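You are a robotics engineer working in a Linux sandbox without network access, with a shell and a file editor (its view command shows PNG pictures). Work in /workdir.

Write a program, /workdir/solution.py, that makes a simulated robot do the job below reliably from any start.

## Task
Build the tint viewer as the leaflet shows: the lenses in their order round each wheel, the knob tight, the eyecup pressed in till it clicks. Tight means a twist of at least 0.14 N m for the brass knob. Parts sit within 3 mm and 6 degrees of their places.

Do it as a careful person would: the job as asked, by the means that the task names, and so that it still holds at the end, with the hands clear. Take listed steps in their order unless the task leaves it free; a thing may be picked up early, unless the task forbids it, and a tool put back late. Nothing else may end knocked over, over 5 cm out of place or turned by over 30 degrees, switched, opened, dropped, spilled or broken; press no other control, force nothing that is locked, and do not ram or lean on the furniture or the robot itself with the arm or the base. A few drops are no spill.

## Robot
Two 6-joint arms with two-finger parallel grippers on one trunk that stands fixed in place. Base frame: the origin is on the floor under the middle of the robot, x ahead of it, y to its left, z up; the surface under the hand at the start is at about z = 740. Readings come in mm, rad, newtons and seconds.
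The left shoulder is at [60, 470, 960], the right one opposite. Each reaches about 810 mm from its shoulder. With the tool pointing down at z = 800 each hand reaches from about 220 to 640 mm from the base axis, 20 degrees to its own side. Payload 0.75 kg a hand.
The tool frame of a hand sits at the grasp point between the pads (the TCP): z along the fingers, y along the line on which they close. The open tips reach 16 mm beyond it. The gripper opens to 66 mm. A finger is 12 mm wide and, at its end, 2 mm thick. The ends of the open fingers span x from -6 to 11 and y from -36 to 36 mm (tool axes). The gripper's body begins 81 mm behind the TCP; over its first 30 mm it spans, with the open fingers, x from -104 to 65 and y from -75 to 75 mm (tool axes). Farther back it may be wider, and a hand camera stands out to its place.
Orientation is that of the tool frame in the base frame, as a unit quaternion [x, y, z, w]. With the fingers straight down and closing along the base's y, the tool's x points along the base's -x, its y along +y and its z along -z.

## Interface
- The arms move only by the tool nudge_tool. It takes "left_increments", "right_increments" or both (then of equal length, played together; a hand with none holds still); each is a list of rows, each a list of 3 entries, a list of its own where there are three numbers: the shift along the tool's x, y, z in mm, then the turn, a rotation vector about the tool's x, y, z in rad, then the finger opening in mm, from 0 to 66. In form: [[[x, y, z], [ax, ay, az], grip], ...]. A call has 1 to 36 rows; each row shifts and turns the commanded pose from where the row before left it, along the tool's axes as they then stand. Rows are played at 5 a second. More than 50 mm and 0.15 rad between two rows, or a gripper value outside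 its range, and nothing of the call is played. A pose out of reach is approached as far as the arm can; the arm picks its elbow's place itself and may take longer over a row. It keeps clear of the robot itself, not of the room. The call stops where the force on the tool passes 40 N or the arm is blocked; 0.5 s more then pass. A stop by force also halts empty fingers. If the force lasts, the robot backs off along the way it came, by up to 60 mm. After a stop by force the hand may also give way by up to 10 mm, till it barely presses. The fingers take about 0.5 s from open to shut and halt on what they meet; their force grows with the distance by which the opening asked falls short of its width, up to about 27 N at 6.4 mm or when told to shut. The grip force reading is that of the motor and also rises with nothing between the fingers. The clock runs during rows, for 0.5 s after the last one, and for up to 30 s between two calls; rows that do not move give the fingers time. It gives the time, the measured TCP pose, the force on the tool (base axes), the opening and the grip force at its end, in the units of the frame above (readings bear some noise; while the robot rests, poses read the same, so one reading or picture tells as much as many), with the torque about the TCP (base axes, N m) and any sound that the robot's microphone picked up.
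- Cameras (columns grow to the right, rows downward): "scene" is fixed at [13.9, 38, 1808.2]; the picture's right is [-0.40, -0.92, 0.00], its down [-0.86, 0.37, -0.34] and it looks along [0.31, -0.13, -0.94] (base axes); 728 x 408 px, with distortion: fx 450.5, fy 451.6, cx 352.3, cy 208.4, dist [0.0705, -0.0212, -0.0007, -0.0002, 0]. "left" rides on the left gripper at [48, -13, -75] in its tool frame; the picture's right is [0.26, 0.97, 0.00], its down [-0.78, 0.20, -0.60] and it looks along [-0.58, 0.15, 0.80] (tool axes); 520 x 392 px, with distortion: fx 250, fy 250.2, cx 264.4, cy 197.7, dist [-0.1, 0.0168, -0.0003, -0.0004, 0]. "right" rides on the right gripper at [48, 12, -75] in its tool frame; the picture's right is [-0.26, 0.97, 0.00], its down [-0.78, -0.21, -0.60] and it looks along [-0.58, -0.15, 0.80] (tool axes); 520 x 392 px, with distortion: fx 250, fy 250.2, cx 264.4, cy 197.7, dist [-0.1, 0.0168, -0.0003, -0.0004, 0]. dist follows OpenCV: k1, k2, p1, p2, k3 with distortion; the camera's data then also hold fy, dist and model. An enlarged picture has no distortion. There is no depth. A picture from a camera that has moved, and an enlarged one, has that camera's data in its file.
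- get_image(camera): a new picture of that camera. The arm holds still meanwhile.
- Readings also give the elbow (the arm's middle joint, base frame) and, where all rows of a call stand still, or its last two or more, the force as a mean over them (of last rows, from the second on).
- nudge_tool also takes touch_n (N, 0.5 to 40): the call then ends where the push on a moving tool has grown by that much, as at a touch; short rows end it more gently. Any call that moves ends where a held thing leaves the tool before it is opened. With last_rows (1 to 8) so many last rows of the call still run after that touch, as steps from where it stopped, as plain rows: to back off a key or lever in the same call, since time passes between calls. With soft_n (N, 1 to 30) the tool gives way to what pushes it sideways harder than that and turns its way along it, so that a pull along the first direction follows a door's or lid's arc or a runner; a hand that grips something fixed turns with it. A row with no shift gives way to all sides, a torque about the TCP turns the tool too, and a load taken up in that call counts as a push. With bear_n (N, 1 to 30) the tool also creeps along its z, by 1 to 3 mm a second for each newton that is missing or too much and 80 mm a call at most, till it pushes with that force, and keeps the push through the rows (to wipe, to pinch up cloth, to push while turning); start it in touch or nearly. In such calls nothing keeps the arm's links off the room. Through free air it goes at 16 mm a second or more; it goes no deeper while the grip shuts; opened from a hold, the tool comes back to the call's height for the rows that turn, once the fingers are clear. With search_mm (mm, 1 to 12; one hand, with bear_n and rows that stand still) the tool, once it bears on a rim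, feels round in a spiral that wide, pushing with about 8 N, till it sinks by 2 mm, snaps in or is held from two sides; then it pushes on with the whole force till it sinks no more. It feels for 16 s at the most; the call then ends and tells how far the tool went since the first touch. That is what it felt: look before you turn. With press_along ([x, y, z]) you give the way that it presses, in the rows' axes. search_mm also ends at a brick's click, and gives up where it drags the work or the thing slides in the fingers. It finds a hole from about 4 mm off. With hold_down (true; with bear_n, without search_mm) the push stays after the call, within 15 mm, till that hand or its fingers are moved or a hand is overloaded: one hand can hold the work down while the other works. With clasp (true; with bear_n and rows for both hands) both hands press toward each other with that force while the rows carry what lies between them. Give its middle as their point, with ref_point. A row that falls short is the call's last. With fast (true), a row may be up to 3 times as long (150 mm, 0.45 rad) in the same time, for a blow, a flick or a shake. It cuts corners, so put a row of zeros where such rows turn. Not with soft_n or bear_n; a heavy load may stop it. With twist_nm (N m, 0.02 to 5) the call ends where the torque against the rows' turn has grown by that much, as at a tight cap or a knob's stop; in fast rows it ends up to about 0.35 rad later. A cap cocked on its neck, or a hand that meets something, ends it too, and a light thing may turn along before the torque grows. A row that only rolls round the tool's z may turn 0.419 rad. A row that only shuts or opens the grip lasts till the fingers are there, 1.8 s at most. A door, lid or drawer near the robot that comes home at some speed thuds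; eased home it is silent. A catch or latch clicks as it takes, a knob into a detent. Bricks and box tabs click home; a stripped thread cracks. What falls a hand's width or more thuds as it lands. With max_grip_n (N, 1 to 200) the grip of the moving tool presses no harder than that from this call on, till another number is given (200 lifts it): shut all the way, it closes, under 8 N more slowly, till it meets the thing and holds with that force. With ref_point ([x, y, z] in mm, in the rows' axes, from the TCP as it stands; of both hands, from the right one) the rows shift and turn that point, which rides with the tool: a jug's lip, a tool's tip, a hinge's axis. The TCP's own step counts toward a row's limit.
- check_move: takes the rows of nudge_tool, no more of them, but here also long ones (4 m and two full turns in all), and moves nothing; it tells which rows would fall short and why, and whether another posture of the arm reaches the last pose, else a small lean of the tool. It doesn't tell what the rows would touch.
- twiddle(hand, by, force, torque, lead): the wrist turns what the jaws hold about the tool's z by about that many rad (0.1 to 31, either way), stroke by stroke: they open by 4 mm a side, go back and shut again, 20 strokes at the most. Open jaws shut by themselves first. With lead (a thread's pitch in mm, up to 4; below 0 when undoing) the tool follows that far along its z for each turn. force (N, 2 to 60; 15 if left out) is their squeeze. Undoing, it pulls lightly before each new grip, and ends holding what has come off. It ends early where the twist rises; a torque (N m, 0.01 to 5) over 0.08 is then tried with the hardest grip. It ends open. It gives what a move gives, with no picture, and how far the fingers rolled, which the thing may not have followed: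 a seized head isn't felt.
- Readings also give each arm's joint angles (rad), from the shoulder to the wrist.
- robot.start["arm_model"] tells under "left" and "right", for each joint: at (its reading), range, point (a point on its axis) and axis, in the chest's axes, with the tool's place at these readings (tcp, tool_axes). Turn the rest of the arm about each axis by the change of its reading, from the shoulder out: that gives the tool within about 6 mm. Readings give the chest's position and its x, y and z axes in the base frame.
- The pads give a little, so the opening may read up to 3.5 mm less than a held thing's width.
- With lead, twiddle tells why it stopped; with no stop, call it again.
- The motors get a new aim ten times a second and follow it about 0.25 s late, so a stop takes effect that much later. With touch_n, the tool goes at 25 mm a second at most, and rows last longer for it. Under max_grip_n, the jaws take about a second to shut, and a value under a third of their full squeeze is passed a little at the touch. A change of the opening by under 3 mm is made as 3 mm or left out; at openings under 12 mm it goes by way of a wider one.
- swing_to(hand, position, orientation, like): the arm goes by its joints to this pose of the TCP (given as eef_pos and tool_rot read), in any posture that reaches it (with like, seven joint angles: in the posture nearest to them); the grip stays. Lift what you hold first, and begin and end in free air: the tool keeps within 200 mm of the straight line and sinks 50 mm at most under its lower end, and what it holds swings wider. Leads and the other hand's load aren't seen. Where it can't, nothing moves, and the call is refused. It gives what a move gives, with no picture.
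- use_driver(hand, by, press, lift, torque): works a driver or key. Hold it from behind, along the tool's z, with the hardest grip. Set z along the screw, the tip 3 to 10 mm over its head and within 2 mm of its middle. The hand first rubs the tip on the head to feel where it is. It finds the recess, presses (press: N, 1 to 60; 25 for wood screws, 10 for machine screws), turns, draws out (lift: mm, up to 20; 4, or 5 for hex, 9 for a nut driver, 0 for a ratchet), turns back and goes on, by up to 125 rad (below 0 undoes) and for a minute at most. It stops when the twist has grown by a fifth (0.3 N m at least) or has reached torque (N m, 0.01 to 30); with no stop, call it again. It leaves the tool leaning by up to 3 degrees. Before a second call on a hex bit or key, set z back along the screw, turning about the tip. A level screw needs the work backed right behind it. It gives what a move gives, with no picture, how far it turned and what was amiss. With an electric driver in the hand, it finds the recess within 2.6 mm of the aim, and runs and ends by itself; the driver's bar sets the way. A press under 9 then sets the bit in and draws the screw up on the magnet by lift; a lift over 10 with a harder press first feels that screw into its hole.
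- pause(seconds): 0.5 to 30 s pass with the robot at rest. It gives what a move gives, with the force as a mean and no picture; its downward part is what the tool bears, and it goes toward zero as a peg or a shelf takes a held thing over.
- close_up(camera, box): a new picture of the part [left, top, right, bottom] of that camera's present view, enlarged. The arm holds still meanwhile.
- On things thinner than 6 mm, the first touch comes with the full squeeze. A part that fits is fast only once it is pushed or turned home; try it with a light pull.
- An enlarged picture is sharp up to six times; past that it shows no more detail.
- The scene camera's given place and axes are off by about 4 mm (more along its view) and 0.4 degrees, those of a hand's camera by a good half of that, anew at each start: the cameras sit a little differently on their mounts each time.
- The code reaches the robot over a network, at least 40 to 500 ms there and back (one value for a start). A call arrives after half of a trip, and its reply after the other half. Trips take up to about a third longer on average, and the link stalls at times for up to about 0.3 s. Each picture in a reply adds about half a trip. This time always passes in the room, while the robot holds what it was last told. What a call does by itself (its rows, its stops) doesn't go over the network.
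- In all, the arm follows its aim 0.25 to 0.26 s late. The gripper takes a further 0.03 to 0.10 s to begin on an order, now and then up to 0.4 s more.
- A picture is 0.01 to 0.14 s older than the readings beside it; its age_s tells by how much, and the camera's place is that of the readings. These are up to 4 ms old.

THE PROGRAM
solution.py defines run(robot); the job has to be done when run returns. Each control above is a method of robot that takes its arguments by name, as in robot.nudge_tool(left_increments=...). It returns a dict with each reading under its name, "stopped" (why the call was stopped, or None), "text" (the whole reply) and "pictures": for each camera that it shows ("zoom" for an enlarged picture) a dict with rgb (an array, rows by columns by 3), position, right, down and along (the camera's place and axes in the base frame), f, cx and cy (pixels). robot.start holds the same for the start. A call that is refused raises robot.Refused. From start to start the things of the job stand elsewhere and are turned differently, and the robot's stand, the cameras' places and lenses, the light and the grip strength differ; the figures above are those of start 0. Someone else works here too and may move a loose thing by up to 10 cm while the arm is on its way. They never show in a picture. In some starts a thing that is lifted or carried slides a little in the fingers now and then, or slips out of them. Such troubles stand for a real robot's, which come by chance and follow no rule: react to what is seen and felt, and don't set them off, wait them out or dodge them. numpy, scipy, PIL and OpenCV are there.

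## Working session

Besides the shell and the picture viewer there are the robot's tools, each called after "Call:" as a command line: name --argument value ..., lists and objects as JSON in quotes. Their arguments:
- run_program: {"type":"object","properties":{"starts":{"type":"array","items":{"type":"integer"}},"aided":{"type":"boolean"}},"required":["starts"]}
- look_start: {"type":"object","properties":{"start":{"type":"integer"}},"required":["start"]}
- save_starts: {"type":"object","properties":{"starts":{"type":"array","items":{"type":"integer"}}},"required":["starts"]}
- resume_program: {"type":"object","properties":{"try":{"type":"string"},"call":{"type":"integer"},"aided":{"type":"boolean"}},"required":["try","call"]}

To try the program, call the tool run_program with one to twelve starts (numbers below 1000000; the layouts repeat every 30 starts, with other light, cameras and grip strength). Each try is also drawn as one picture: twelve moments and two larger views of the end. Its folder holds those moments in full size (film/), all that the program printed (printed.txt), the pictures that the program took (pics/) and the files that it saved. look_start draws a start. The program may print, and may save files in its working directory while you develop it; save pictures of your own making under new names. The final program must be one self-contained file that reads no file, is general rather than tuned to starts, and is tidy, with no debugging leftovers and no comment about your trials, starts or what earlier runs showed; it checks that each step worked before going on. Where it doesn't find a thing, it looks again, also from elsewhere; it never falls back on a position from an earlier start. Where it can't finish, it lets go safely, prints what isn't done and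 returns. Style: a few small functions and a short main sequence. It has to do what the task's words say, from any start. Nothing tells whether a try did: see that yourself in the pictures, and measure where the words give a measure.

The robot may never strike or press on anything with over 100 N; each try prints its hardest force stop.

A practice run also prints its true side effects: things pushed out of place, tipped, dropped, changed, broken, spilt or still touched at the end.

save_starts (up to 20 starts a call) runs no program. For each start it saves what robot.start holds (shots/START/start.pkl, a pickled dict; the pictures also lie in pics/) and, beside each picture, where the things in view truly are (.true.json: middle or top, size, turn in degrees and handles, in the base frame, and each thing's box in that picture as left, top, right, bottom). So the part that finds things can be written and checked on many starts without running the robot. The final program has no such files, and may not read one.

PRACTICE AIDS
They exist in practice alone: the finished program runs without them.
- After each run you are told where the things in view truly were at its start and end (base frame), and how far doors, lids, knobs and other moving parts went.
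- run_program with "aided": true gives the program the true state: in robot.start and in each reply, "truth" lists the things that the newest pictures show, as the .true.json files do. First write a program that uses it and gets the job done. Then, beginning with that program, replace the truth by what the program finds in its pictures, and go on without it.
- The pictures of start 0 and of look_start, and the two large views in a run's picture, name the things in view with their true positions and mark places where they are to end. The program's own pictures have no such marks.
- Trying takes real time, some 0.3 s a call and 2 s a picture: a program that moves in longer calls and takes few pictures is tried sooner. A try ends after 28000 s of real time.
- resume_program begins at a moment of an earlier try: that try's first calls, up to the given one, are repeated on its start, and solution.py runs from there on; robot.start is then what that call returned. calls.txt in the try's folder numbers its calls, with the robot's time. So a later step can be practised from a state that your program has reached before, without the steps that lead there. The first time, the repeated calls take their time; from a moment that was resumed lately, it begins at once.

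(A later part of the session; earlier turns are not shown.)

View /workdir/v/a.png

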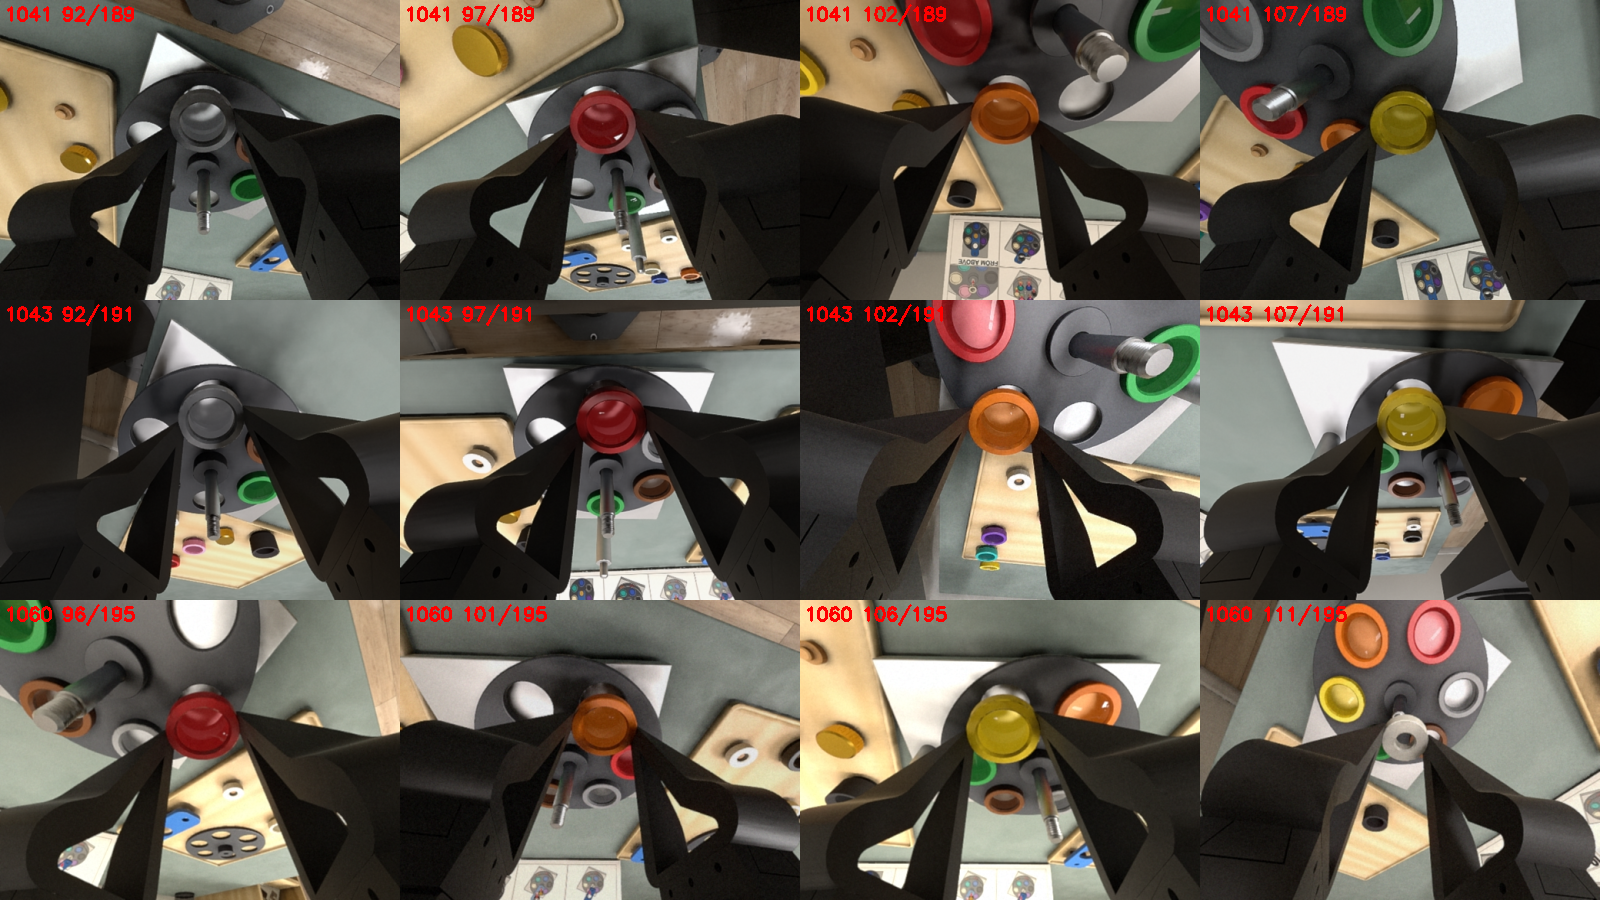

